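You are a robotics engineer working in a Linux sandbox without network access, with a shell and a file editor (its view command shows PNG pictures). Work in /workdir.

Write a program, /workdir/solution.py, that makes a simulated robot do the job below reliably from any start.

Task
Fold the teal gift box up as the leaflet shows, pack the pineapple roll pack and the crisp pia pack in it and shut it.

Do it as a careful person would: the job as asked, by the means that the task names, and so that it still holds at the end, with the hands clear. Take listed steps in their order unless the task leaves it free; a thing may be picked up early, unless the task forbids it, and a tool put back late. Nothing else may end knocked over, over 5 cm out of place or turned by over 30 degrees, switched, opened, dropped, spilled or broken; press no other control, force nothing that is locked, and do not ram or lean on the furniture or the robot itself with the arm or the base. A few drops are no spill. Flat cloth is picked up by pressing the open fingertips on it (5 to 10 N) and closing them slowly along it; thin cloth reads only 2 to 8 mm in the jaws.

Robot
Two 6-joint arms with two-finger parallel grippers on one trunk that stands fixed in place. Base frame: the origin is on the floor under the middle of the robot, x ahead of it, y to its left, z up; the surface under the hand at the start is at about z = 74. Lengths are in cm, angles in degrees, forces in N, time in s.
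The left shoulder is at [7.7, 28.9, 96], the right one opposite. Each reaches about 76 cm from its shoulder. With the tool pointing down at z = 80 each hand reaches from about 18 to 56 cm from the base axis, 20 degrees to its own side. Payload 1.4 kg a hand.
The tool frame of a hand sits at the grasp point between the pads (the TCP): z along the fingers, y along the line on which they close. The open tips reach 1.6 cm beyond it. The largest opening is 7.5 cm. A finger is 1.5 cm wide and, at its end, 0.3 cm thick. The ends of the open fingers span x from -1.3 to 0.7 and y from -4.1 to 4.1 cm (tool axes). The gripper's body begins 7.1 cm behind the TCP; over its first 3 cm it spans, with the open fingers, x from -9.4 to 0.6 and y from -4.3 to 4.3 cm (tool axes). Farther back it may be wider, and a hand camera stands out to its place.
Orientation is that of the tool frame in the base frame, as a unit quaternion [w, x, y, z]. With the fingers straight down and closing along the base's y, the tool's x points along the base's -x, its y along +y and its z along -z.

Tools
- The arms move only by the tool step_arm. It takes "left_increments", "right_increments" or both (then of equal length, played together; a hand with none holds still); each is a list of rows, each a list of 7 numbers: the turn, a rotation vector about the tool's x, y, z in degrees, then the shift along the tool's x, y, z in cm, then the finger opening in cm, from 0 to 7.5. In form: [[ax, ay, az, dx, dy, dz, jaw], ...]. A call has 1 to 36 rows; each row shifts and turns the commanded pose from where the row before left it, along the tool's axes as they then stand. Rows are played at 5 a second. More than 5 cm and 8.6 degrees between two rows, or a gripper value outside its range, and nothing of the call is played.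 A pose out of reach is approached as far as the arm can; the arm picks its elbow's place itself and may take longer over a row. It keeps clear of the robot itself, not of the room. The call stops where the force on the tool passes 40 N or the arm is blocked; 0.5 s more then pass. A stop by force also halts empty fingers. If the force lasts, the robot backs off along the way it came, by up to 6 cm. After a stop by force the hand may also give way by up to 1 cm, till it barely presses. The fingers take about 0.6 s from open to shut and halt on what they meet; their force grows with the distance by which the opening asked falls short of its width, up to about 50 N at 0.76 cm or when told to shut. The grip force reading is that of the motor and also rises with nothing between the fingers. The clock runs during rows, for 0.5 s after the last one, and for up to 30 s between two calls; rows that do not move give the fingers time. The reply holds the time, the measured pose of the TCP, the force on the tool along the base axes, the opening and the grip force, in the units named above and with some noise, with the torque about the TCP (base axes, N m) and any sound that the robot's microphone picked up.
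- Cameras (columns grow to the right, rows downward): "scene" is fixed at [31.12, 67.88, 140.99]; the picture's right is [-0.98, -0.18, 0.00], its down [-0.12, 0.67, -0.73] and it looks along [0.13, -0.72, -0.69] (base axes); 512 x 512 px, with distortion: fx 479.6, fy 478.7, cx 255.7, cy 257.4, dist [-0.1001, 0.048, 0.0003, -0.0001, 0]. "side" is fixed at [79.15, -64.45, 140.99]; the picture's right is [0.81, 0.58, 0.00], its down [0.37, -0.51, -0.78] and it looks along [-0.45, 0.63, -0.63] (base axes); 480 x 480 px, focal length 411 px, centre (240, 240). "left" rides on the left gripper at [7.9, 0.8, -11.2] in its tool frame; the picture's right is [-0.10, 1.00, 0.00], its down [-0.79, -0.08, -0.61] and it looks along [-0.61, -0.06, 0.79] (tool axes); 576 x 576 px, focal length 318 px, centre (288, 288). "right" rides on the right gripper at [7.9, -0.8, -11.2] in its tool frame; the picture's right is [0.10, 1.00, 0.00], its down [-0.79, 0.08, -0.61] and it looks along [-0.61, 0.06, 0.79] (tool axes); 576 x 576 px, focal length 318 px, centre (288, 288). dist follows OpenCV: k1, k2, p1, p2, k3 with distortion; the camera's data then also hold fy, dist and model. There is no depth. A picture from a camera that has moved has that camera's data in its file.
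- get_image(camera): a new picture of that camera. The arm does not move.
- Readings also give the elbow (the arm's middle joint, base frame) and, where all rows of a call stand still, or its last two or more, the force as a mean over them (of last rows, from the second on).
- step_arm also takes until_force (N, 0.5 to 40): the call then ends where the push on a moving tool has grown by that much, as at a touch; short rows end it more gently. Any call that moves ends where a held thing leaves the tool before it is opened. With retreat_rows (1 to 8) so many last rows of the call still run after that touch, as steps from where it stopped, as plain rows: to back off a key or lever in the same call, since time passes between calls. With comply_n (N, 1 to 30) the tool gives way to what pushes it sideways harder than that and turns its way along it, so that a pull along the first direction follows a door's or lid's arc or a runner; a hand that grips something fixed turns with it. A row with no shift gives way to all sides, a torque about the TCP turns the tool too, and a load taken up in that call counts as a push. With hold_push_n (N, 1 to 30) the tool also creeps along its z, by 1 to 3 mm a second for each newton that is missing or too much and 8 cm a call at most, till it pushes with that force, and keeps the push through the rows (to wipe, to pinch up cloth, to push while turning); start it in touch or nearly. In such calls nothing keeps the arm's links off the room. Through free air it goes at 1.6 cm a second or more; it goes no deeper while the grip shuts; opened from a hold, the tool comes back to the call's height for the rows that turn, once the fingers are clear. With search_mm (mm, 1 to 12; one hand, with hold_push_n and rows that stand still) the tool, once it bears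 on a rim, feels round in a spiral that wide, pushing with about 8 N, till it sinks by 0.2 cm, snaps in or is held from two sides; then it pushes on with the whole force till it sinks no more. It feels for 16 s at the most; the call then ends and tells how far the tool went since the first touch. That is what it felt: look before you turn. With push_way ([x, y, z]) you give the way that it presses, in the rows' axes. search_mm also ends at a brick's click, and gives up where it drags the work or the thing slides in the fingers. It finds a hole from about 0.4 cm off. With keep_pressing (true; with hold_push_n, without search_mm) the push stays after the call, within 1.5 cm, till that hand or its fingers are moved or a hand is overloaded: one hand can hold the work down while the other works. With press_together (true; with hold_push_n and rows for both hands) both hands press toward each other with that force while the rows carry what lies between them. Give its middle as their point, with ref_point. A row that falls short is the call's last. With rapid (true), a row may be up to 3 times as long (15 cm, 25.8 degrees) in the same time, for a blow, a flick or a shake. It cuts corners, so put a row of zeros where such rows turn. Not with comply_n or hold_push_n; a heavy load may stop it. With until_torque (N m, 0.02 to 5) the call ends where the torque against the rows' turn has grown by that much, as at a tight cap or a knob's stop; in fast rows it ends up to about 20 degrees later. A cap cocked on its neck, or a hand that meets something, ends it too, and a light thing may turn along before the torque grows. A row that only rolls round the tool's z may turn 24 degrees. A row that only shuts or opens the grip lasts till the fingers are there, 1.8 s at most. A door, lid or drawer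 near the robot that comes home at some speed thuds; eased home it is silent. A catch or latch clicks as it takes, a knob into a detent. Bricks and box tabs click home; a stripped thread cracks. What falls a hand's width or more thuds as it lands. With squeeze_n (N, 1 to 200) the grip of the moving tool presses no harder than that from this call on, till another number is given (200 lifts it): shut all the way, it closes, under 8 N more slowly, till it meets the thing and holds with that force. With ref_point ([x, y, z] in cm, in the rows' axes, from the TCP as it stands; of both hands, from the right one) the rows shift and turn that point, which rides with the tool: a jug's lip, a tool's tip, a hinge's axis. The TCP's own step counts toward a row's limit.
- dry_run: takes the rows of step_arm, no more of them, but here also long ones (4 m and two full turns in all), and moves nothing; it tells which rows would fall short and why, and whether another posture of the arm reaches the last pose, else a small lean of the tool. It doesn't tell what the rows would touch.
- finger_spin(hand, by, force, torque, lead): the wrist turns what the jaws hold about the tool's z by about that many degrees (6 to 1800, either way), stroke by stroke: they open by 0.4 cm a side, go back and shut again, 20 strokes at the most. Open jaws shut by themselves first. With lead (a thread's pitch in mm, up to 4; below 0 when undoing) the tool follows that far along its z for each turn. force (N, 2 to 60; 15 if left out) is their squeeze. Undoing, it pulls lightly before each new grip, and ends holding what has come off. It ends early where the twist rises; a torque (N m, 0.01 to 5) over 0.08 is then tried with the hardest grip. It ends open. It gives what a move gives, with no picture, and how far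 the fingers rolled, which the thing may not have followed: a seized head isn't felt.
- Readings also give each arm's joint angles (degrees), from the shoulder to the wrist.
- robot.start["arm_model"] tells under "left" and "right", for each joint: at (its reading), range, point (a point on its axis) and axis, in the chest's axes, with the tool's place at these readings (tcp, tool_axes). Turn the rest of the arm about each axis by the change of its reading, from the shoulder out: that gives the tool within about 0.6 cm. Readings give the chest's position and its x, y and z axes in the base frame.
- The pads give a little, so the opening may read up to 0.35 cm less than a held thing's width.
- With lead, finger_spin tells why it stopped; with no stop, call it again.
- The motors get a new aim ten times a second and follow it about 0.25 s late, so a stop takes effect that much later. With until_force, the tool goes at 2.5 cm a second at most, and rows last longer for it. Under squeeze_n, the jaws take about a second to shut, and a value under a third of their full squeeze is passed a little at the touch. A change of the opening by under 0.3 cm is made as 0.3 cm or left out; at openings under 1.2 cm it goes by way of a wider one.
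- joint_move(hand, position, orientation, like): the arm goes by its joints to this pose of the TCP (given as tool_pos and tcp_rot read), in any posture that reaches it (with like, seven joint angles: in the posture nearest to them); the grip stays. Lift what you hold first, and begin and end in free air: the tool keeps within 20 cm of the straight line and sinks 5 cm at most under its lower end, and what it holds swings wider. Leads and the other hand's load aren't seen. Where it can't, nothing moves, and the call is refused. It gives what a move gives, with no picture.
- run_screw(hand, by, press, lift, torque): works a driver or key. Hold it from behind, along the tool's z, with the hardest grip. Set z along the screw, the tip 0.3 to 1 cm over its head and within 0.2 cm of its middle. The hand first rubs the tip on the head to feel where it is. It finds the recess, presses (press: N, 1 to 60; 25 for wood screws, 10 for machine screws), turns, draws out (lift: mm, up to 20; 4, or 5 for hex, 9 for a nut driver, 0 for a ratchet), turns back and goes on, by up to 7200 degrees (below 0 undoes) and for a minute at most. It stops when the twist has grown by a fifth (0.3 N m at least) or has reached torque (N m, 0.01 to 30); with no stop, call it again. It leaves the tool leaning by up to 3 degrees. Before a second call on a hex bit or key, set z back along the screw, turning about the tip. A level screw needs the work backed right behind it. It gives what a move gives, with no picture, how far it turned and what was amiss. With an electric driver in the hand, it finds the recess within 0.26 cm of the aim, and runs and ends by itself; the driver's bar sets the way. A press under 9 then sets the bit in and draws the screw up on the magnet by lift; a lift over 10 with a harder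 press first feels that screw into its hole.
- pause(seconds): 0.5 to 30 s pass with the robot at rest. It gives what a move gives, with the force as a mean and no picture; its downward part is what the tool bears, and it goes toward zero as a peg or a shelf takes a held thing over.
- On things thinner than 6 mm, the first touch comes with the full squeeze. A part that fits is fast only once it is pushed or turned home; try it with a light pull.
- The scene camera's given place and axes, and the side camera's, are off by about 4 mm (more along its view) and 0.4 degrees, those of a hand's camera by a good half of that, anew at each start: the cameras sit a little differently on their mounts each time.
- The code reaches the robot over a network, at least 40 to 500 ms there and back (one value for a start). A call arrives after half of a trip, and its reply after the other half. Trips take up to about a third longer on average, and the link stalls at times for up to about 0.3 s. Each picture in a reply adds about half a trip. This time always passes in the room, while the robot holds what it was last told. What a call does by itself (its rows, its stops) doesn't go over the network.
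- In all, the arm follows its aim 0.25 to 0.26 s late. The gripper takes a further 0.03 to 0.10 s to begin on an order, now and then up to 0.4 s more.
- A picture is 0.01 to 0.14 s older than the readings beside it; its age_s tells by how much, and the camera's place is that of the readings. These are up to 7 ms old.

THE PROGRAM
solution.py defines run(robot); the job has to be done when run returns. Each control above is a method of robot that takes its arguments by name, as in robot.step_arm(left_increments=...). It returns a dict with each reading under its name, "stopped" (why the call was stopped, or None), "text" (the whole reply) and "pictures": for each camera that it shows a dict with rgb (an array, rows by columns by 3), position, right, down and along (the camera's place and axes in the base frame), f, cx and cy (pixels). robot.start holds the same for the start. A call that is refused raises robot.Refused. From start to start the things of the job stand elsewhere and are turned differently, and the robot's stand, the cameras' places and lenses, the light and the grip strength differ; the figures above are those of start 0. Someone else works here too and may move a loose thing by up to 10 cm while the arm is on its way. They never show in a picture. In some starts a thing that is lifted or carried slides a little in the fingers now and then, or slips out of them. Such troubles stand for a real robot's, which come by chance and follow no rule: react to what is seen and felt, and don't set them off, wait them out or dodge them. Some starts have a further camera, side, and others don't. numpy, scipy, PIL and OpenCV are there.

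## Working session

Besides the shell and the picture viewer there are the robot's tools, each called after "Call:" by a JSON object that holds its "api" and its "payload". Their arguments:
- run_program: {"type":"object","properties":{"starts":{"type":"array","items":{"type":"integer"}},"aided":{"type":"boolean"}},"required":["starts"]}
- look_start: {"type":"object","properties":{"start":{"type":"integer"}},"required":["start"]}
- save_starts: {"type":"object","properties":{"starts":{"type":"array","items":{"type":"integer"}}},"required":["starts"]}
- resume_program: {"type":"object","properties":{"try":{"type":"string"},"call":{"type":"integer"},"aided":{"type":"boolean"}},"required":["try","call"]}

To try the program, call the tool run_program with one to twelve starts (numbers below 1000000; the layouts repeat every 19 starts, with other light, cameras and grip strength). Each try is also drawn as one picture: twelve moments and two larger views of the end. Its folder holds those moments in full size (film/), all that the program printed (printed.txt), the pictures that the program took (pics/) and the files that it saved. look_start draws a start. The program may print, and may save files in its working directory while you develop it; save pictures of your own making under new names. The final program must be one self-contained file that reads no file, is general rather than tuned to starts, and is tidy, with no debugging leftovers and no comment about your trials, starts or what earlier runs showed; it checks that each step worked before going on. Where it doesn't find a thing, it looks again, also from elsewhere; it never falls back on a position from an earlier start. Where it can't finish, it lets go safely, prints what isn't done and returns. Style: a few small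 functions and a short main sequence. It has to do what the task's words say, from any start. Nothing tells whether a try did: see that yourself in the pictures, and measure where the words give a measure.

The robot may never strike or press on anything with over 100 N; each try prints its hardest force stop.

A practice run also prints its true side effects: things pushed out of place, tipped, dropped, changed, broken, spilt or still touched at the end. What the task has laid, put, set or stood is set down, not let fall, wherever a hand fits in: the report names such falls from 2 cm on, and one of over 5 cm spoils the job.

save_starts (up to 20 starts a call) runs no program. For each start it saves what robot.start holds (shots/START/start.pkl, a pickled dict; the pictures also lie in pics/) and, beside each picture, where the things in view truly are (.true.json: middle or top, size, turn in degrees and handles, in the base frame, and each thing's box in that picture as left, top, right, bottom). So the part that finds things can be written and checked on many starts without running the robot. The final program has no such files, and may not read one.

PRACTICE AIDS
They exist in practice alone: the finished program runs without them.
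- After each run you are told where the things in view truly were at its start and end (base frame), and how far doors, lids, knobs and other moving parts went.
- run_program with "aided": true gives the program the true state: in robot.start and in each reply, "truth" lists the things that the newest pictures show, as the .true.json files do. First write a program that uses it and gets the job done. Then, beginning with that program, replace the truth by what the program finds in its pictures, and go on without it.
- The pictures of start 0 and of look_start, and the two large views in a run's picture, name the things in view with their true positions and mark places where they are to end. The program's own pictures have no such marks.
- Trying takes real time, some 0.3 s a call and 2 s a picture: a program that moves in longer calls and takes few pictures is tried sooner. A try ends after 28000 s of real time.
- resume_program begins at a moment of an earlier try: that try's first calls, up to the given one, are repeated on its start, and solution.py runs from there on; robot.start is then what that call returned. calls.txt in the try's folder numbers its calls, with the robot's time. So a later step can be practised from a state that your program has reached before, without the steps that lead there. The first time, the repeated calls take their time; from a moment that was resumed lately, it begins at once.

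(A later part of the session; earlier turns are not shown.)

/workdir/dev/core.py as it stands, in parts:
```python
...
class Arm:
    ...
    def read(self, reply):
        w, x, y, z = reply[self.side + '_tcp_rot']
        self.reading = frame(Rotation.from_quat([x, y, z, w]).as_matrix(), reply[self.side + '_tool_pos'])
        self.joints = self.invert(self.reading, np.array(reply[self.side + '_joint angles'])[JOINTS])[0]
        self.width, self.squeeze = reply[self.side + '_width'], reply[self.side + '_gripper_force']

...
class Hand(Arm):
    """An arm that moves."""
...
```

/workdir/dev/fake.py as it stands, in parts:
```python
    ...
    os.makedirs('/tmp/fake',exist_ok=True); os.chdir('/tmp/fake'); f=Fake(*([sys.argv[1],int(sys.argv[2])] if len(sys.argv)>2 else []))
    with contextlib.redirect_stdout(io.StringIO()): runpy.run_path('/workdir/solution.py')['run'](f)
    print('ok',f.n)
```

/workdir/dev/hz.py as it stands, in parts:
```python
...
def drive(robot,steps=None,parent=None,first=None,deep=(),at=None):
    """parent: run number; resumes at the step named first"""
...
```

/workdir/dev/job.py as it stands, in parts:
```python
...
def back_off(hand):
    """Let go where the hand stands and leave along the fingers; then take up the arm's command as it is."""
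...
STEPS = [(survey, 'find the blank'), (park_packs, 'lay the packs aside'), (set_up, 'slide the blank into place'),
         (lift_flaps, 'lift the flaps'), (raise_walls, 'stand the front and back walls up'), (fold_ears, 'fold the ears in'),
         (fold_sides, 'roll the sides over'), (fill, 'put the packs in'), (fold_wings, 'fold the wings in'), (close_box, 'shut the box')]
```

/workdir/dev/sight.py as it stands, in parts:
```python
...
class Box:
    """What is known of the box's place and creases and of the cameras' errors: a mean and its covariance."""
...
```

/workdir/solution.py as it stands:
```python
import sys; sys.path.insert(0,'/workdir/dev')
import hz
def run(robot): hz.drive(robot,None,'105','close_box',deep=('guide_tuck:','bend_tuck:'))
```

```bash
cd /workdir; sed -n '331,$p' dev/job.py; cat dev/hz.py
```

```text
    pose, first = box.pose, max(box[wall], 41)
    hand.move(moved(at(75, 6), z=4), moved(near(3.5), z=2), jaw=2.6, squeeze=200, rest=3)
    box.look()
    pose = box.pose
    hand.move(near(3.5), step=1)
    hand.settle(.2, 2)
    hand.move(near(0), step=1)
    hand.settle(.3, 1)
    for dwell in 20, 30, 30:
        clamp(hand, ear, 30)
        hand.move(*[at(angle, sink=.2) for angle in np.linspace(first, 157, 14)], push=-3 * EZ)
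        hand.settle(.2, 1)
        box.robot.pause(seconds=dwell)
        first = least + 2
        hand.move(*[at(angle, sink=.2) for angle in np.linspace(157, first, 8)[1:]], push=-EZ)
        hand.move(at(first), jaw=3.2, rest=4)
        box.look({wall: first, f'left {wall} ear': -10, f'right {wall} ear': -10})
        if box[wall] > least:
            break
    hand.grip(0, 30)
    hand.move(at(leave, sink=.2, bent=-5), push=-3 * EZ, step=1)
    hand.grip(2.6)
    hand.move(at(leave, 4, bent=-5), moved(at(leave, 6, bent=-5), z=5))
    withdraw(hand)
    box.look({wall: leave})


def raise_walls(box, left, right):
    insist(box, 'stand the back wall up', lambda: box['back'] > 70,
           lambda box, hand: twist_wall(box, hand, 'back', pinch(hand, 9.35, 11.2, 58), 18, 76, 82), right)
    carry(box, left, 42.7)
    insist(box, 'stand the front wall up', lambda: box['front'] > 62,
           lambda box, hand: twist_wall(box, hand, 'front', pinch(hand, -9.45, 11.8, 61), 15, 85, 70), right)


def lean_lid(box, hand, wall):
    hand.move(moved(lid_grip(hand, box.pose, wall), z=-.1), push=-5 * EZ, step=.5)
    hand.settle(.35, 1)
    box.look({'back': wall})


def hold_lid(box, hand, wall):
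    """Pinch the standing lid and press the box to the table with it."""
    now = max(box['back'], 74)
    hand.move(lid_grip(hand, box.pose, now, 14, .5), jaw=6, squeeze=200)
    hand.move(lid_grip(hand, box.pose, now, 5.5, .3), lid_grip(hand, box.pose, now), step=1.5)
    hand.settle(.3, 1)
    clamp(hand, 'lid', 50)
    lean_lid(box, hand, wall)


def let_slip(box, hand):
    """Open a pinch and leave to the side."""
    hand.move(hand.goal, rest=2)
    hand.grip(4.5)
    hand.move(moved(hand.goal, *8.5 * hand.sign * box.pose[:3, 1] + EZ))
    withdraw(hand)


def sweep_ear(box, hand, wall):
    """Push an ear in and far over with the fingertips, so that it stays in."""
    way = [box.pose @ sided(hand, stop[:3], *stop[3:]) for stop in EAR_WAYS[wall]]
    inward = -EX if wall == 'back' else EX
    forces = [crease(5.5, angle) / 4.3 * turn(EZ, -angle * hand.sign * inward[0]) @ inward for angle in (0, 10, 35, 60, 90, 120, 150)]
    hand.move(moved(way[0], y=4 * hand.sign, z=5), way[0], jaw=0, squeeze=200)
    hand.settle(.3, 1)
    hand.move(*way[:5], push=forces[:5], step=1)
    hand.settle(.4, 1)
    hand.move(*way[5:], push=forces[5:], step=1)
    hand.settle(.2, 2)
    box.robot.pause(seconds=2)
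    hand.move(*way[5:2:-1], box.pose @ sided(hand, (-1.5 * inward[0], 12, 9), -80, 45), step=1, rest=3)
    box.look({f'{hand.side} {wall} ear': 80, wall: box[wall]})


def nudge_front(box, hand):
    """Push the front wall upright again."""
    def at(x, z):
        return box.pose @ sided(hand, (x, 5, z), -90, 35, 12)

    hand.move(at(-10.5, 10), at(-10, 4), jaw=0)
    hand.move(at(-6.6, 4), step=1, push=EX)
    hand.settle(.3, 1)
    hand.move(at(-8.5, 4.2), at(-9, 10), step=.8, rest=3)
    box.look({'front': 86})


def fold_ears(box, left, right):
    def open_ears():
        return [wall for wall in EAR_WAYS if box[f'{hand.side} {wall} ear'] < 62]

    def sweep(box, hand, helper):
        carry(box, left, 42.5, (2.2, 6))
        hold_lid(box, helper, 81)
        for wall in open_ears():
            sweep_ear(box, hand, wall)
        withdraw(hand)
        let_slip(box, helper)
        box.look()
        for wall in EAR_WAYS:
            box.measure(f'{hand.side} {wall} ear')

    for hand, helper in (right, left), (left, right):
        insist(box, f'fold the {hand.side} ears in', lambda: not open_ears(), sweep, hand, helper, tries=3)


def roll_side(box, hand, helper):
    """Sweep a side up, roll it over the ears between the fingers, and press its tabs home."""
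    def at(y, z, lean, jaw=0, *_):
        deep = np.interp(z, (1.5, 4.6), (1, 0)) * (y < 9)
        return box.pose @ sided(hand, (-2.1 + .8 * deep, y, z), 0, np.interp(y, (14, 19.5), (36 - 5 * deep, 20)), -lean, -jaw / 2)

    def follow(way, step):
        hand.move(*[at(*stop) for stop in way], jaw=[stop[3] for stop in way], push=[(0, -hand.sign * stop[4], stop[5]) for stop in way], step=step)

    hold_lid(box, helper, 88 if box[helper.side + ' outer'] > 80 else 81)
    insist(box, 'push the front wall upright', lambda: box['front'] > 83, nudge_front, hand, tries=3)
    hand.move(moved(at(22.3, 9, 45), x=-3), at(22.3, 5, 45), at(22.3, .9, 45), jaw=0, squeeze=200)
    hand.settle(.2, 2)
    hand.move(at(21.3, .55, 45), at(19.6, .55, 45), at(18.6, 1.4, 45), step=.7)
    follow(SIDE_RISE, 1)
    box.look({hand.side + ' outer': 88, hand.side + ' top': 10, hand.side + ' inner': 32})
    lean_lid(box, helper, 90)
    follow(SIDE_ROLL, .7)
    hand.settle(.3, 1)
    for squeeze in 32, 40, 50:
        hand.move(at(7.8, 1.6, 0), jaw=0, squeeze=squeeze, rest=8)
        hand.move(at(8, 1.5, -14), push=-8 * EZ, swing=2.5, rest=5)
        hand.move(at(8, 1.7, -12), rest=2)
        hand.move(hand.goal, at(7.7, 1.8, 0), jaw=3, swing=4)
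        if hand.clicks > 1:
            break
    withdraw(hand)
    let_slip(box, helper)
    box.look({f'{hand.side} {part}': angle for part, angle in LATCHED.items()})


def fold_sides(box, left, right):
    for hand, helper in (left, right), (right, left):
        carry(box, left, 42.5, (2.2, 6))
        hand.clicks = helper.clicks = 0
        insist(box, f'latch the {hand.side} side', lambda: box[hand.side + ' outer'] > 80 and hand.clicks > 1, roll_side, hand, helper, tries=3)
        box.fix({f'{hand.side} {part}': angle for part, angle in LATCHED.items()})
    box.fix({'front': 89.5, 'back': 89.6})


def put_pack(box, colour, level):
    """Set a pack down in the box, lengthwise and against the back wall, which leaves room for the tuck flap."""
    def at(x, y, z):
        return box.pose @ moved(grasp, x, hand.sign * y, z)

    pack = seek_pack(box, colour)
    hand = box.hands['left' if pack[1, 3] > box['y'] else 'right']
    grasp = take_pack(box, hand, colour, pack, [(31, 0), (24, 0)])
    if not box.holds(hand.goal):
        hand.move(moved(hand.goal, z=2), at(-2, 18, 3), at(-2, 16, 8.5), at(-2, 4, 8.5), step=2.5, rest=0)
    hand.move(at(0, 0, 7.6), step=2.5)
    hand.settle(.2, 2)
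    box.look()
    held = fit_pack(box.views, colour, hand.true_pose() @ np.linalg.inv(grasp), freedom=[0])
    if held is not None:
        grasp = blend(grasp, np.linalg.inv(held) @ hand.true_pose(), .6)
    elif hand.squeeze < .6:
        raise Trouble(f'the {PACKS[colour]} has slipped out of the fingers')
    hand.move(at(.1, 0, 7.2), at(.1, 0, level + 1.3), step=1)
    hand.move(at(.8, 0, level + .3), at(.8, 0, level - .1), step=.4, push=[EX, EX - EZ])
    hand.settle(.4, 1)
    hand.grip(6.4)
    hand.move(at(.4, 0, 7), at(-3, 0, 11), at(-3, 16, 13))
    withdraw(hand)
    box.look()


def fill(box, left, right):
    def packed():
        pack = fit_pack(box.views, colour, moved(box.pose, z=level), least=.3)
        return pack is not None and gap(pack, moved(box.pose, z=level))[0] < 2.6

    box.filled = True
    for colour, level in zip(PACKS, (CARD, CARD + 1.8)):
        insist(box, f'put the {PACKS[colour]} in', packed, lambda box, *hands: put_pack(box, colour, level), left, right)


def tuck_grip(box, hand, lid, tuck):
    """The pose that pinches the tuck flap. The hand follows the flap's turn only until it lies level."""
    def at(lid, tuck):
        return box.pose @ panel_pose('tuck', {'back': 89.6, 'lid': lid, 'tuck': tuck}) @ pinch(hand, 25.4, 4.3, 50)

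    return hand_at(apply(at(lid, tuck), TIP), at(0, min(lid + tuck, 88))[:3, :3])


def hold_tuck(box, hand):
    """Pinch the top of the lid and press the box to the table with it."""
    grip = tuck_grip(box, hand, box['lid'], box['tuck'])
    hand.move(moved(grip, -4, 13 * hand.sign), moved(grip, *7 * hand.sign * box.pose[:3, 1]), jaw=5, squeeze=200)
    hand.move(grip, step=1.5)
    hand.settle(.3, 1)
    clamp(hand, 'tuck flap', 50)
    hand.move(moved(hand.goal, z=-.1), push=-4 * EZ, rest=3)
    box.look()


def sweep_wing(box, hand, helper):
    """Push a wing in and hold it far over, so that it stays in."""
    def at(x, y, heading, lean):
        return box.pose @ sided(hand, (x, y, 11.8), heading, 57, lean)

    hold_tuck(box, helper)
    way = [at(*stop) for stop in WING_WAY]
    forces = [crease(10.7, angle) / 4 * turn(EZ, hand.sign * angle) @ -EX for angle in (0, 10, 35, 60, 90, 120, 138, 155)]
    hand.move(at(3, 17, -90, 0), at(8.6, 15.5, -90, 0), way[0], jaw=0, squeeze=200)
    hand.settle(.3, 1)
    hand.move(*way[:5], push=forces[:5], step=1)
    hand.settle(.3, 1)
    hand.move(*way[5:], push=forces[5:], step=1)
    hand.settle(.2, 2)
    box.robot.pause(seconds=15)
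    hand.move(*way[6:3:-1], at(-.5, 8, -70, 5), at(-1, 15, -80, 0), step=1)
    withdraw(hand)
    let_slip(box, helper)
    box.look({hand.side + ' wing': 92})
    box.measure(hand.side + ' wing')


def fold_wings(box, left, right):
    for hand, helper in (right, left), (left, right):
        insist(box, f'fold the {hand.side} wing in', lambda: box[hand.side + ' wing'] > 83, sweep_wing, hand, helper, tries=3)


def bend_tuck(box, hand):
    """Hold the lid upright by its tuck flap, and the flap bent level."""
    if box['lid'] > 8:
        box.measure('tuck')
    hold_tuck(box, hand)
    way = np.linspace((box['lid'], min(box['tuck'], 88 - box['lid'])), (1, 87), 9)[1:]
    hand.move(*[moved(tuck_grip(box, hand, *stop), z=-.1) for stop in way], push=-3 * EZ)
    hand.settle(.3, 1)
    box.robot.pause(seconds=30 if box['lid'] > 15 else 5)
    box.look({'lid': 1, 'tuck': 85})


def lid_point(panel, x, lid, tuck=0, off=.1):
    return apply(panel_pose(panel, {'back': 89.6, 'lid': lid, 'tuck': tuck}), (x, 0, -off))


def tucked(box):
    return box['lid'] > 63 and box['tuck'] > 74


def back_up(box, hand):
    """Set the fingertips against the back of the box, so that it cannot slide away."""
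    def at(x, y, z):
        return box.pose @ sided(hand, (x, y, z), -87, 48, -16)

    hand.move(at(9, 17, 9), at(9, 1.2, 3.3), jaw=0, squeeze=200)
    hand.move(at(6, 1.2, 3.3), step=.5, push=-EX)
    hand.settle(.5, 1)
    box.look()


def guide_tuck(box, hand, helper):
    """Lower the lid between two fingertips: one on the lid, and one that holds the tuck flap in behind the front wall."""
    def at(lid, tuck, lean, jaw, off=.1):
        return box.pose @ hand_at(lid_point('tuck', 26.9 + .5 * (tuck < 105), lid, tuck, off), attitude(-90, 52, lean), -jaw / 2)

    bend_tuck(box, helper)
    start = box['lid'], 88, -20, 6.8
    hand.move(moved(at(*start, 2), -3, 15, 1), at(*start, 1.2), jaw=start[3], squeeze=200)
    hand.settle(.25, 2)
    hand.move(at(*start, -.8), step=.4, push=-4 * EZ, rest=3)
    helper.move(helper.goal, rest=2)
    helper.grip(1.6)
    helper.move(helper.goal @ frame(origin=-6 * EZ), step=1)
    withdraw(helper)
    for way in LID_WAYS:
        if way is LID_WAYS[2]:
            back_up(box, helper)
        lid, tuck, _, jaws = np.transpose(way)
        hand.move(*[at(*stop) for stop in way], jaw=jaws, push=[-3 * turn(EY, -.7 * angle) @ EZ for angle in lid], step=.5, swing=4)
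        hand.settle(.25, 2)
        if way is LID_WAYS[0]:
            box.robot.pause(seconds=15)
        box.look({'lid': lid[-1], 'tuck': tuck[-1]})
        box.measure('tuck')
        if box['tuck'] < 75 or abs(box['lid'] - lid[-1]) > 18:
            raise Trouble('the tuck flap has slipped from the finger')


def shut_lid(box, hand, helper):
    """Lead the tuck flap in and press the lid home."""
    def at(lid, lean=-10, jaw=6., off=.1):
        return box.pose @ hand_at(lid_point('lid', 19.3, lid, off=off), attitude(-90, 52, lean), jaw / 2)

    if tucked(box):
        hand.move(at(box['lid'], -20, off=6), at(box['lid'], -20, off=1), jaw=6, squeeze=200)
    else:
        guide_tuck(box, hand, helper)
        hand.move(at(73, 20, 4.4), at(78, 7, 5.2), jaw=[4.4, 5.2], push=-3 * EZ, step=.3, swing=3, rest=3)
        box.look({'lid': 77, 'tuck': 95})
    if tucked(box):
        hand.move(at(max(box['lid'], 84), -5), at(91), jaw=6, push=[-5 * EZ, -8 * EZ], step=.4, swing=3)
        hand.settle(.2, 1)
        box.robot.pause(seconds=20)
    hand.move(moved(hand.goal, z=2), moved(hand.goal, z=7), step=1)
    helper.move(moved(helper.goal, x=2), moved(helper.goal, 2, 14 * helper.sign, 5))
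    withdraw(hand, helper)
    box.look({'lid': 88, 'tuck': 90} if tucked(box) else {'lid': 50, 'tuck': 62})


def close_box(box, left, right):
    insist(box, 'shut the lid', lambda: box['lid'] > 86, shut_lid, left, right, tries=2)


STEPS = [(survey, 'find the blank'), (park_packs, 'lay the packs aside'), (set_up, 'slide the blank into place'),
         (lift_flaps, 'lift the flaps'), (raise_walls, 'stand the front and back walls up'), (fold_ears, 'fold the ears in'),
         (fold_sides, 'roll the sides over'), (fill, 'put the packs in'), (fold_wings, 'fold the wings in'), (close_box, 'shut the box')]
"""dev harness: logs every call and look, saves states for resuming"""
import sys,glob,pickle,os,traceback,time; sys.path.insert(0,'/workdir/dev')
import job
from job import *
np.set_printoptions(precision=2,suppress=True,linewidth=220)
SHORT={'front':'F','back':'B','left front ear':'LFe','right front ear':'RFe','left back ear':'LBe','right back ear':'RBe','left outer':'LO','left top':'LT','left inner':'LI','right outer':'RO','right top':'RT','right inner':'RI','lid':'lid','left wing':'LW','right wing':'RW','tuck':'tk'}
def short(n):
    n=n[14:].replace('wall top','top').replace(' wall','').replace('lid wing','wing').replace(' flap',''); return SHORT.get(n)
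def caller():
    S=[f for f in traceback.extract_stack() if f.filename.endswith(('job.py','solution.py')) and f.name not in('run','insist','<lambda>','<dictcomp>','<genexpr>')]
    return '>'.join(f.name for f in S[-2:])+(f':{S[-1].lineno}' if S else '')
class Spy:
    def __init__(s,robot): s._r=robot; s.start=robot.start; s.Refused=robot.Refused; s.n=0; s.box=None; s.ang={}; s.shown={}; s.tb=None; s.packs={}; s.out=open('log.txt','a'); s.clock=0; s.take(robot.start)
    def take(s,r):
        for t in r.get('truth') or []:
            n=t['name']
            if n=='teal gift box': s.tb=np.array([*t['centre'][:2],(t['yaw']+270)%360-180,t['tilt']]); s.fresh=True
            elif 'pack' in n: s.packs[n[:5]]=np.array([*t['centre'],t['yaw'],t['tilt']])
            elif short(n): s.ang[short(n)]=t['now']
    def log(s,*a): print(*a,file=s.out,flush=True)
    def __getattr__(s,n):
        f=getattr(s._r,n)
        def g(**k):
            s.n+=1
            try: r=f(**k)
            except s.Refused as e: s.log(f'! #{s.n} REFUSED {caller()} {str(e)[:300]}'); s.n-=1; raise
            s.take(r); s.clock=r.get('clock',s.clock)
            if n=='step_arm':
                o=[]
                for side,H in s.box.hands.items():
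                    H.read(r)
                    if side+'_increments' in k: pickle.dump((s.n,side,caller(),H.aim,H.joints,H.drag,H.trim,H.push,np.array(k[side+'_increments'])),open('kin.pkl','ab'))
                    if side+'_increments' in k: o.append(f"{side[0].upper()} at {apply(np.linalg.inv(s.box.pose),H.tip()).round(1)} err {(H.tip()-apply(H.goal,TIP)).round(1)} w {H.width:.2f}/{H.squeeze:.0f} F {np.round(r[side+'_contact_force'])} gap {gap(H.sent,H.reading)[0]:.1f}")
                s.log(f'  {s.n} {s.clock} {caller()}',*o,*[l for l in r['text'].split('\n') if l.startswith('heard')])
                if r['stopped'] or 'short' in r['text']: s.log(f'! #{s.n} {caller()}',r['stopped'],[l[:300] for l in r['text'].split('\n') if 'short' in l])
                if DEEP and any(d in caller() for d in DEEP): s.peek()
            return r
        return g
    def peek(s):
        s.ang={}; s.get_image(camera='side' if 'side' in s.box.cameras else 'scene'); s.log('      true',s.tb,' '.join(f'{k}={s.ang[k]:.0f}' for k in SHORT.values() if k in s.ang and abs(s.ang[k]-s.shown.get(k,0))>1)); s.shown.update({k:v for k,v in s.ang.items() if abs(v-s.shown.get(k,0))>1})
DEEP=()
def dump(box):
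    keep=box.robot,box.views; box.views=[]
    for o in (box,*box.hands.values()): o.robot=None
    b=pickle.dumps(box); box.views=keep[1]
    for o in (box,*box.hands.values()): o.robot=keep[0]
    return b
_look=Box.look
def look(box,*a,**k):
    s=box.robot; s.ang={}; s.fresh=False; pickle.dump((dump(box),a,{n:(list(v) if n=='cameras' else v) for n,v in k.items()}),open(f'pre{s.n+1}.pkl','wb')); n=s.n+1; _look(box,*a,**k)
    ev=np.hstack([v.covered(box.rims(box.state)) for v in box.views]); F=box.folds; o=[]
    for name,sh in SHORT.items():
        t=s.ang.get(sh)
        if name in box.fixed and abs((t or F[name])-F[name])<4: continue
        if abs(F[name])>3.5 or abs(t or 0)>3.5: o.append(f"{sh}={F[name]:.0f}"+('?' if box.spread(name)>5 else '')+('' if t is None else f'/{t:.0f}' if abs(t-F[name])>2.5 else '.'))
    s.log(f"#{n} {caller()} {box.state[:3].round(1)} d{(box.state[:3]-s.tb[:3]).round(1) if s.fresh else ''}"+(f' tilt {s.tb[3]}' if s.fresh and s.tb[3]>1 else '')+f" q{ev.sum()/(abs(ev).sum()+1e-9):.2f}",*o)
Box.look=look
def wrap(name):
    f=getattr(job,name)
    def g(views,colour,*a,**k):
        p=f(views,colour,*a,**k); s=SPY[0]
        s.log(f'#{s.n} {caller()} {name} {colour}',None if p is None else np.r_[p[:3,3],np.degrees(np.arctan2(p[1,0],p[0,0]))].round(1),'true',s.packs.get('pinea' if colour=='yellow' else 'crisp')); return p
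    setattr(job,name,g)
wrap('find_pack'); wrap('fit_pack'); SPY=[None]
def drive(robot,steps=None,parent=None,first=None,deep=(),at=None):
    """parent: run number; resumes at the step named first"""
    global DEEP; DEEP=deep
    s=SPY[0]=Spy(robot); steps=steps or [f for f,_ in job.STEPS]; start=os.getcwd().split('_')[-1]
    if parent:
        d=f'/workdir/runs/{parent}_{start}/'
        s.n,b=(at-1,pickle.load(open(d+f'pre{at}.pkl','rb'))[0]) if at else pickle.load(open(d+f'at_{first}.pkl','rb')); box=pickle.loads(b)
        for o in (box,*box.hands.values()): o.robot=s
        L,R=box.hands.values(); L.other,R.other=R,L
        for H in L,R: H.__dict__.setdefault('levelled',0.); H.clicks=0
        box.__dict__.setdefault('fixed',set()); box.__dict__.setdefault('filled',False)
        names=[f.__name__ for f in steps]; steps=steps[names.index(first) if first in names else 0:]
    else: L=Hand(s,'left'); box=Box(s,[L,L.other])
    s.box=box
    for f in steps:
        pickle.dump((s.n,dump(box)),open(f'at_{f.__name__}.pkl','wb')); s.log(f'== {f.__name__} after call {s.n} t={s.clock}')
        try: f(box,*box.hands.values())
        except Trouble as e: print('STOP in',f.__name__,str(e)[:200]); s.log('== STOP',e); return
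    pickle.dump((s.n,dump(box)),open('at_end.pkl','wb')); s.log(f'== end after call {s.n} t={s.clock}')
```

```bash
cd /workdir; cat >> dev/job.py <<'EOF'


def run(robot):
    left = Hand(robot, 'left')
    hands = left, left.other
    box = Box(robot, hands)
    for number, (step, _) in enumerate(STEPS):
        try:
            step(box, *hands)
        except (Trouble, robot.Refused) as trouble:
            for hand in hands:
                back_off(hand)
            print(f'Stopped: {trouble}. Not done:', ', '.join(task for _, task in STEPS[number:]))
            return
    print('The box is folded, packed and shut.')
EOF
cat > dev/build.py <<'EOF'
import re
head='''"""Fold the teal gift box from its flat blank, put the two packs in and shut it.

The box is tracked by fitting a jointed model of the blank to the teal outline in all pictures. In the box's frame x runs
from the front wall to the lid, y to the left and z up from the table. Lengths are in cm, angles in degrees, forces in N.
"""
import re
from contextlib import suppress

import cv2
import numpy as np
from scipy.ndimage import map_coordinates
from scipy.optimize import lsq_linear
from scipy.spatial import cKDTree
from scipy.spatial.transform import Rotation
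'''
parts=[]
for name,title in ('core','The arms'),('model','The blank'),('sight','Seeing'),('job','The job'):
    src=open(f'/workdir/dev/{name}.py').read()
    src=re.sub(r'^(import|from) .*\n','',src,flags=re.M).strip('\n')
    parts.append(f'# ---- {title} ----\n\n{src}\n')
open('/workdir/solution.py','w').write(head+'\n'+'\n\n'.join(parts))
EOF
cat > dev/harness <<'EOF'
#!/bin/bash
# usage: dev/harness "args to hz.drive after robot"
cat > /workdir/solution.py <<EOT
import sys; sys.path.insert(0,'/workdir/dev')
import hz
from job import *
def run(robot): hz.drive(robot${1:+,$1})
EOT
cat /workdir/solution.py
EOF
chmod +x dev/harness; dev/py dev/build.py; wc solution.py; dev/py -c "
import importlib.util,sys
s=importlib.util.spec_from_file_location('sol','/workdir/solution.py'); m=importlib.util.module_from_spec(s); s.loader.exec_module(m); print(m.run)"; cat dev/py; nproc; df -h /workdir | tail -1
```

```text
 1343  7928 63734 solution.py
<function run at 0x7f2cf1745bc0>
#!/bin/bash
PYTHONPATH=$PYTHONPATH:/workdir/dev OMP_NUM_THREADS=1 python3 "$@"
2
/dev/vda        252G  3.0G   79G   4% /
```

Call:
{"api": "run_program", "payload": {"starts": [1,4]}}

```text
start 1: the program ran to its end; ended at 983 s after 667 calls; force stops 0; side effects: none; picture: runs/108_start1/film.png
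truly, at the start (base frame, cm): teal gift box middle [39.1, 0.4, 74.1], turned -118.0 degrees; pineapple roll pack middle [50.3, 37.1, 74.9], turned -175.0 degrees; teal gift box inside top [39.4, 0.2, 74.3], turned -118.0 degrees; crisp pia pack middle [29.6, -30.7, 74.9], turned 137.0 degrees; teal gift box right outer wall middle [33.7, -9.7, 74.1], turned to -0.0 degrees (shut 90.0, open 0.0); teal gift box right wall top middle [32.1, -12.7, 74.1], turned to 0.0 degrees (shut 90.0, open 0.0); teal gift box right inner wall middle [30.6, -15.6, 74.1], turned to 0.0 degrees (shut 90.0, open 0.0); teal gift box right front ear middle [26.3, -4.9, 74.1], turned to -0.0 degrees (shut 90.0, open 0.0); teal gift box right back ear middle [41.9, -13.2, 74.1], turned to 0.0 degrees (shut 90.0, open 0.0); teal gift box front wall middle [31.2, 4.5, 74.1], turned to 0.0 degrees (shut 90.0, open 0.0); teal gift box back wall middle [47.0, -3.8, 74.1], turned to -0.0 degrees (shut 90.0, open 0.0); teal gift box right lid wing middle [50.4, -16.4, 74.1], turned to 0.0 degrees (shut 90.0, open 0.0); teal gift box lid middle [54.7, -8.0, 74.1], turned to -0.0 degrees (shut 90.0, open 0.0); teal gift box left outer wall middle [44.4, 10.4, 74.1], turned to -0.0 degrees (shut 90.0, open 0.0); teal gift box left front ear middle [36.2, 13.9, 74.1], turned to -0.0 degrees (shut 90.0, open 0.0); teal gift box left back ear middle [51.8, 5.6, 74.1], turned to 0.0 degrees (shut 90.0, open 0.0)
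truly, at the end (base frame, cm): teal gift box left wall top middle [43.6, 8.5, 80.3], turned to 82.7 degrees (shut 90.0, open 0.0); teal gift box right wall top middle [44.4, -7.5, 80.3], turned to 86.1 degrees (shut 90.0, open 0.0); teal gift box left outer wall middle [43.6, 8.8, 77.2], turned to 89.6 degrees (shut 90.0, open 0.0); teal gift box left inner wall middle [43.6, 8.1, 77.3], turned to 96.6 degrees (shut 90.0, open 0.0); teal gift box right outer wall middle [44.4, -7.9, 77.2], turned to 89.6 degrees (shut 90.0, open 0.0); teal gift box right inner wall middle [44.3, -7.2, 77.3], turned to 93.2 degrees (shut 90.0, open 0.0); teal gift box right lid wing middle [44.3, -6.4, 77.8], turned to 98.0 degrees (shut 90.0, open 0.0); teal gift box lid middle [44.0, 0.5, 80.0], turned to 91.1 degrees (shut 90.0, open 0.0); teal gift box front wall middle [38.0, 0.2, 77.2], turned to 89.2 degrees (shut 90.0, open 0.0); teal gift box back wall middle [49.8, 0.7, 77.2], turned to 91.2 degrees (shut 90.0, open 0.0)
truly, parts that move: teal gift box right outer wall turns from 90 (shut) to 0 (open) degrees: -0 at the start, -0.1 to 90.4 on the way, 89.6 at the end; teal gift box right wall top turns from 90 (shut) to 0 (open) degrees: 0 at the start, 0 to 99.2 on the way, 86.1 at the end; teal gift box right inner wall turns from 90 (shut) to 0 (open) degrees: 0 at the start, 0 to 108.5 on the way, 93.2 at the end; teal gift box right front ear turns from 90 (shut) to 0 (open) degrees: -0 at the start, -25.5 to 156 on the way, 89.5 at the end; teal gift box right back ear turns from 90 (shut) to 0 (open) degrees: 0 at the start, -22.3 to 161.9 on the way, 89.5 at the end; teal gift box front wall turns from 90 (shut) to 0 (open) degrees: 0 at the start, 0 to 147.4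 on the way, 89.2 at the end; teal gift box back wall turns from 90 (shut) to 0 (open) degrees: -0 at the start, -0 to 146.4 on the way, 91.2 at the end; teal gift box right lid wing turns from 90 (shut) to 0 (open) degrees: 0 at the start, -4.8 to 172 on the way, 98 at the end
The box is folded, packed and shut.

start 4: the program ran to its end; ended at 152 s after 104 calls; force stops 0; side effects: none; picture: runs/108_start4/film.png
truly, at the start (base frame, cm): teal gift box middle [29.0, -3.9, 74.1], turned -126.0 degrees; pineapple roll pack middle [30.8, 30.5, 74.9], turned -60.0 degrees; teal gift box inside top [29.3, -4.2, 74.3], turned -126.0 degrees; crisp pia pack middle [27.9, -35.3, 74.9], turned -145.0 degrees; teal gift box left front ear middle [28.2, 9.9, 74.1], turned to -0.0 degrees (shut 90.0, open 0.0); teal gift box front wall middle [21.8, 1.4, 74.1], turned to 0.0 degrees (shut 90.0, open 0.0); teal gift box left outer wall middle [35.8, 5.3, 74.1], turned to -0.0 degrees (shut 90.0, open 0.0); teal gift box right back ear middle [29.8, -17.7, 74.1], turned to 0.0 degrees (shut 90.0, open 0.0); teal gift box right lid wing middle [37.8, -22.1, 74.1], turned to 0.0 degrees (shut 90.0, open 0.0); teal gift box left wall top middle [37.8, 8.0, 74.1], turned to 0.0 degrees (shut 90.0, open 0.0); teal gift box left inner wall middle [39.8, 10.7, 74.1], turned to 0.0 degrees (shut 90.0, open 0.0); teal gift box right wall top middle [20.2, -15.8, 74.1], turned to 0.0 degrees (shut 90.0, open 0.0); teal gift box right outer wall middle [22.2, -13.1, 74.1], turned to -0.0 degrees (shut 90.0, open 0.0); teal gift box lid middle [43.3, -14.5, 74.1], turned to -0.0 degrees (shut 90.0, open 0.0); teal gift box back wall middle [36.2, -9.2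, 74.1], turned to -0.0 degrees (shut 90.0, open 0.0); teal gift box left back ear middle [42.4, -0.6, 74.1], turned to 0.0 degrees (shut 90.0, open 0.0)
truly, at the end (base frame, cm): teal gift box middle [29.0, -3.9, 74.1], turned -126.0 degrees; pineapple roll pack middle [30.8, 30.5, 74.9], turned -60.0 degrees; teal gift box inside top [29.3, -4.2, 74.3], turned -126.0 degrees; crisp pia pack middle [27.9, -35.3, 74.9], turned -145.0 degrees; teal gift box right lid wing middle [37.8, -22.1, 74.1], turned to 0.0 degrees (shut 90.0, open 0.0); teal gift box right back ear middle [29.8, -17.7, 74.1], turned to 0.0 degrees (shut 90.0, open 0.0); teal gift box lid middle [43.3, -14.5, 74.1], turned to -0.0 degrees (shut 90.0, open 0.0); teal gift box left inner wall middle [39.8, 10.7, 74.1], turned to 0.0 degrees (shut 90.0, open 0.0); teal gift box left front ear middle [28.2, 9.9, 74.1], turned to -0.0 degrees (shut 90.0, open 0.0); teal gift box back wall middle [36.2, -9.2, 74.1], turned to -0.0 degrees (shut 90.0, open 0.0); teal gift box tuck flap middle [50.1, -19.4, 74.1], turned to -0.0 degrees (shut 90.0, open 0.0); teal gift box right wall top middle [20.2, -15.8, 74.1], turned to 0.0 degrees (shut 90.0, open 0.0); teal gift box left wall top middle [37.8, 8.0, 74.1], turned to 0.0 degrees (shut 90.0, open 0.0); teal gift box right outer wall middle [22.2, -13.1, 74.1], turned to -0.0 degrees (shut 90.0, open 0.0); teal gift box right inner wall middle [18.3, -18.5, 74.1], turned to 0.0 degrees (shut 90.0, open 0.0); teal gift box left outer wall middle [35.8, 5.3, 74.1], turned to -0.0 degrees (shut 90.0, open 0.0)
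truly, parts that move: teal gift box left front ear turns from 90 (shut) to 0 (open) degrees: -0 at the start, -0 to -0 on the way, -0 at the end; teal gift box front wall turns from 90 (shut) to 0 (open) degrees: 0 at the start, 0 to 0 on the way, 0 at the end; teal gift box left outer wall turns from 90 (shut) to 0 (open) degrees: -0 at the start, -0 to -0 on the way, -0 at the end; teal gift box right back ear turns from 90 (shut) to 0 (open) degrees: 0 at the start, 0 to 0 on the way, 0 at the end; teal gift box right lid wing turns from 90 (shut) to 0 (open) degrees: 0 at the start, 0 to 0 on the way, 0 at the end; teal gift box left wall top turns from 90 (shut) to 0 (open) degrees: 0 at the start, 0 to 0 on the way, 0 at the end; teal gift box left inner wall turns from 90 (shut) to 0 (open) degrees: 0 at the start, 0 to 0 on the way, 0 at the end; teal gift box right wall top turns from 90 (shut) to 0 (open) degrees: 0 at the start, 0 to 0 on the way, 0 at the end
Trouble while trying to lay the crisp pia pack aside: right hand out of reach, approached as far as the arm can: row 1 (row 1: the arm would meet the robot's body; short by 0.4 cm and 3.0 degrees)
Trouble while trying to lay the crisp pia pack aside: right hand out of reach, approached as far as the arm can: row 12 (row 12: the arm would meet the robot's body; short by 2.0 cm and 0.0 degrees)
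Trouble while trying to lay the crisp pia pack aside: right hand out of reach, approached as far as the arm can: row 10 (row 10: the arm would meet the robot's body; short by 0.5 cm and 0.0 degrees)
Trouble while trying to lay the crisp pia pack aside: right hand out of reach, approached as far as the arm can: row 10 (row 10: the arm would meet the robot's body; short by 0.6 cm and 0.0 degrees)
Stopped: could not lay the crisp pia pack aside. Not done: lay the packs aside, slide the blank into place, lift the flaps, stand the front and back walls up, fold the ears in, roll the sides over, put the packs in, fold the wings in, shut the box
```

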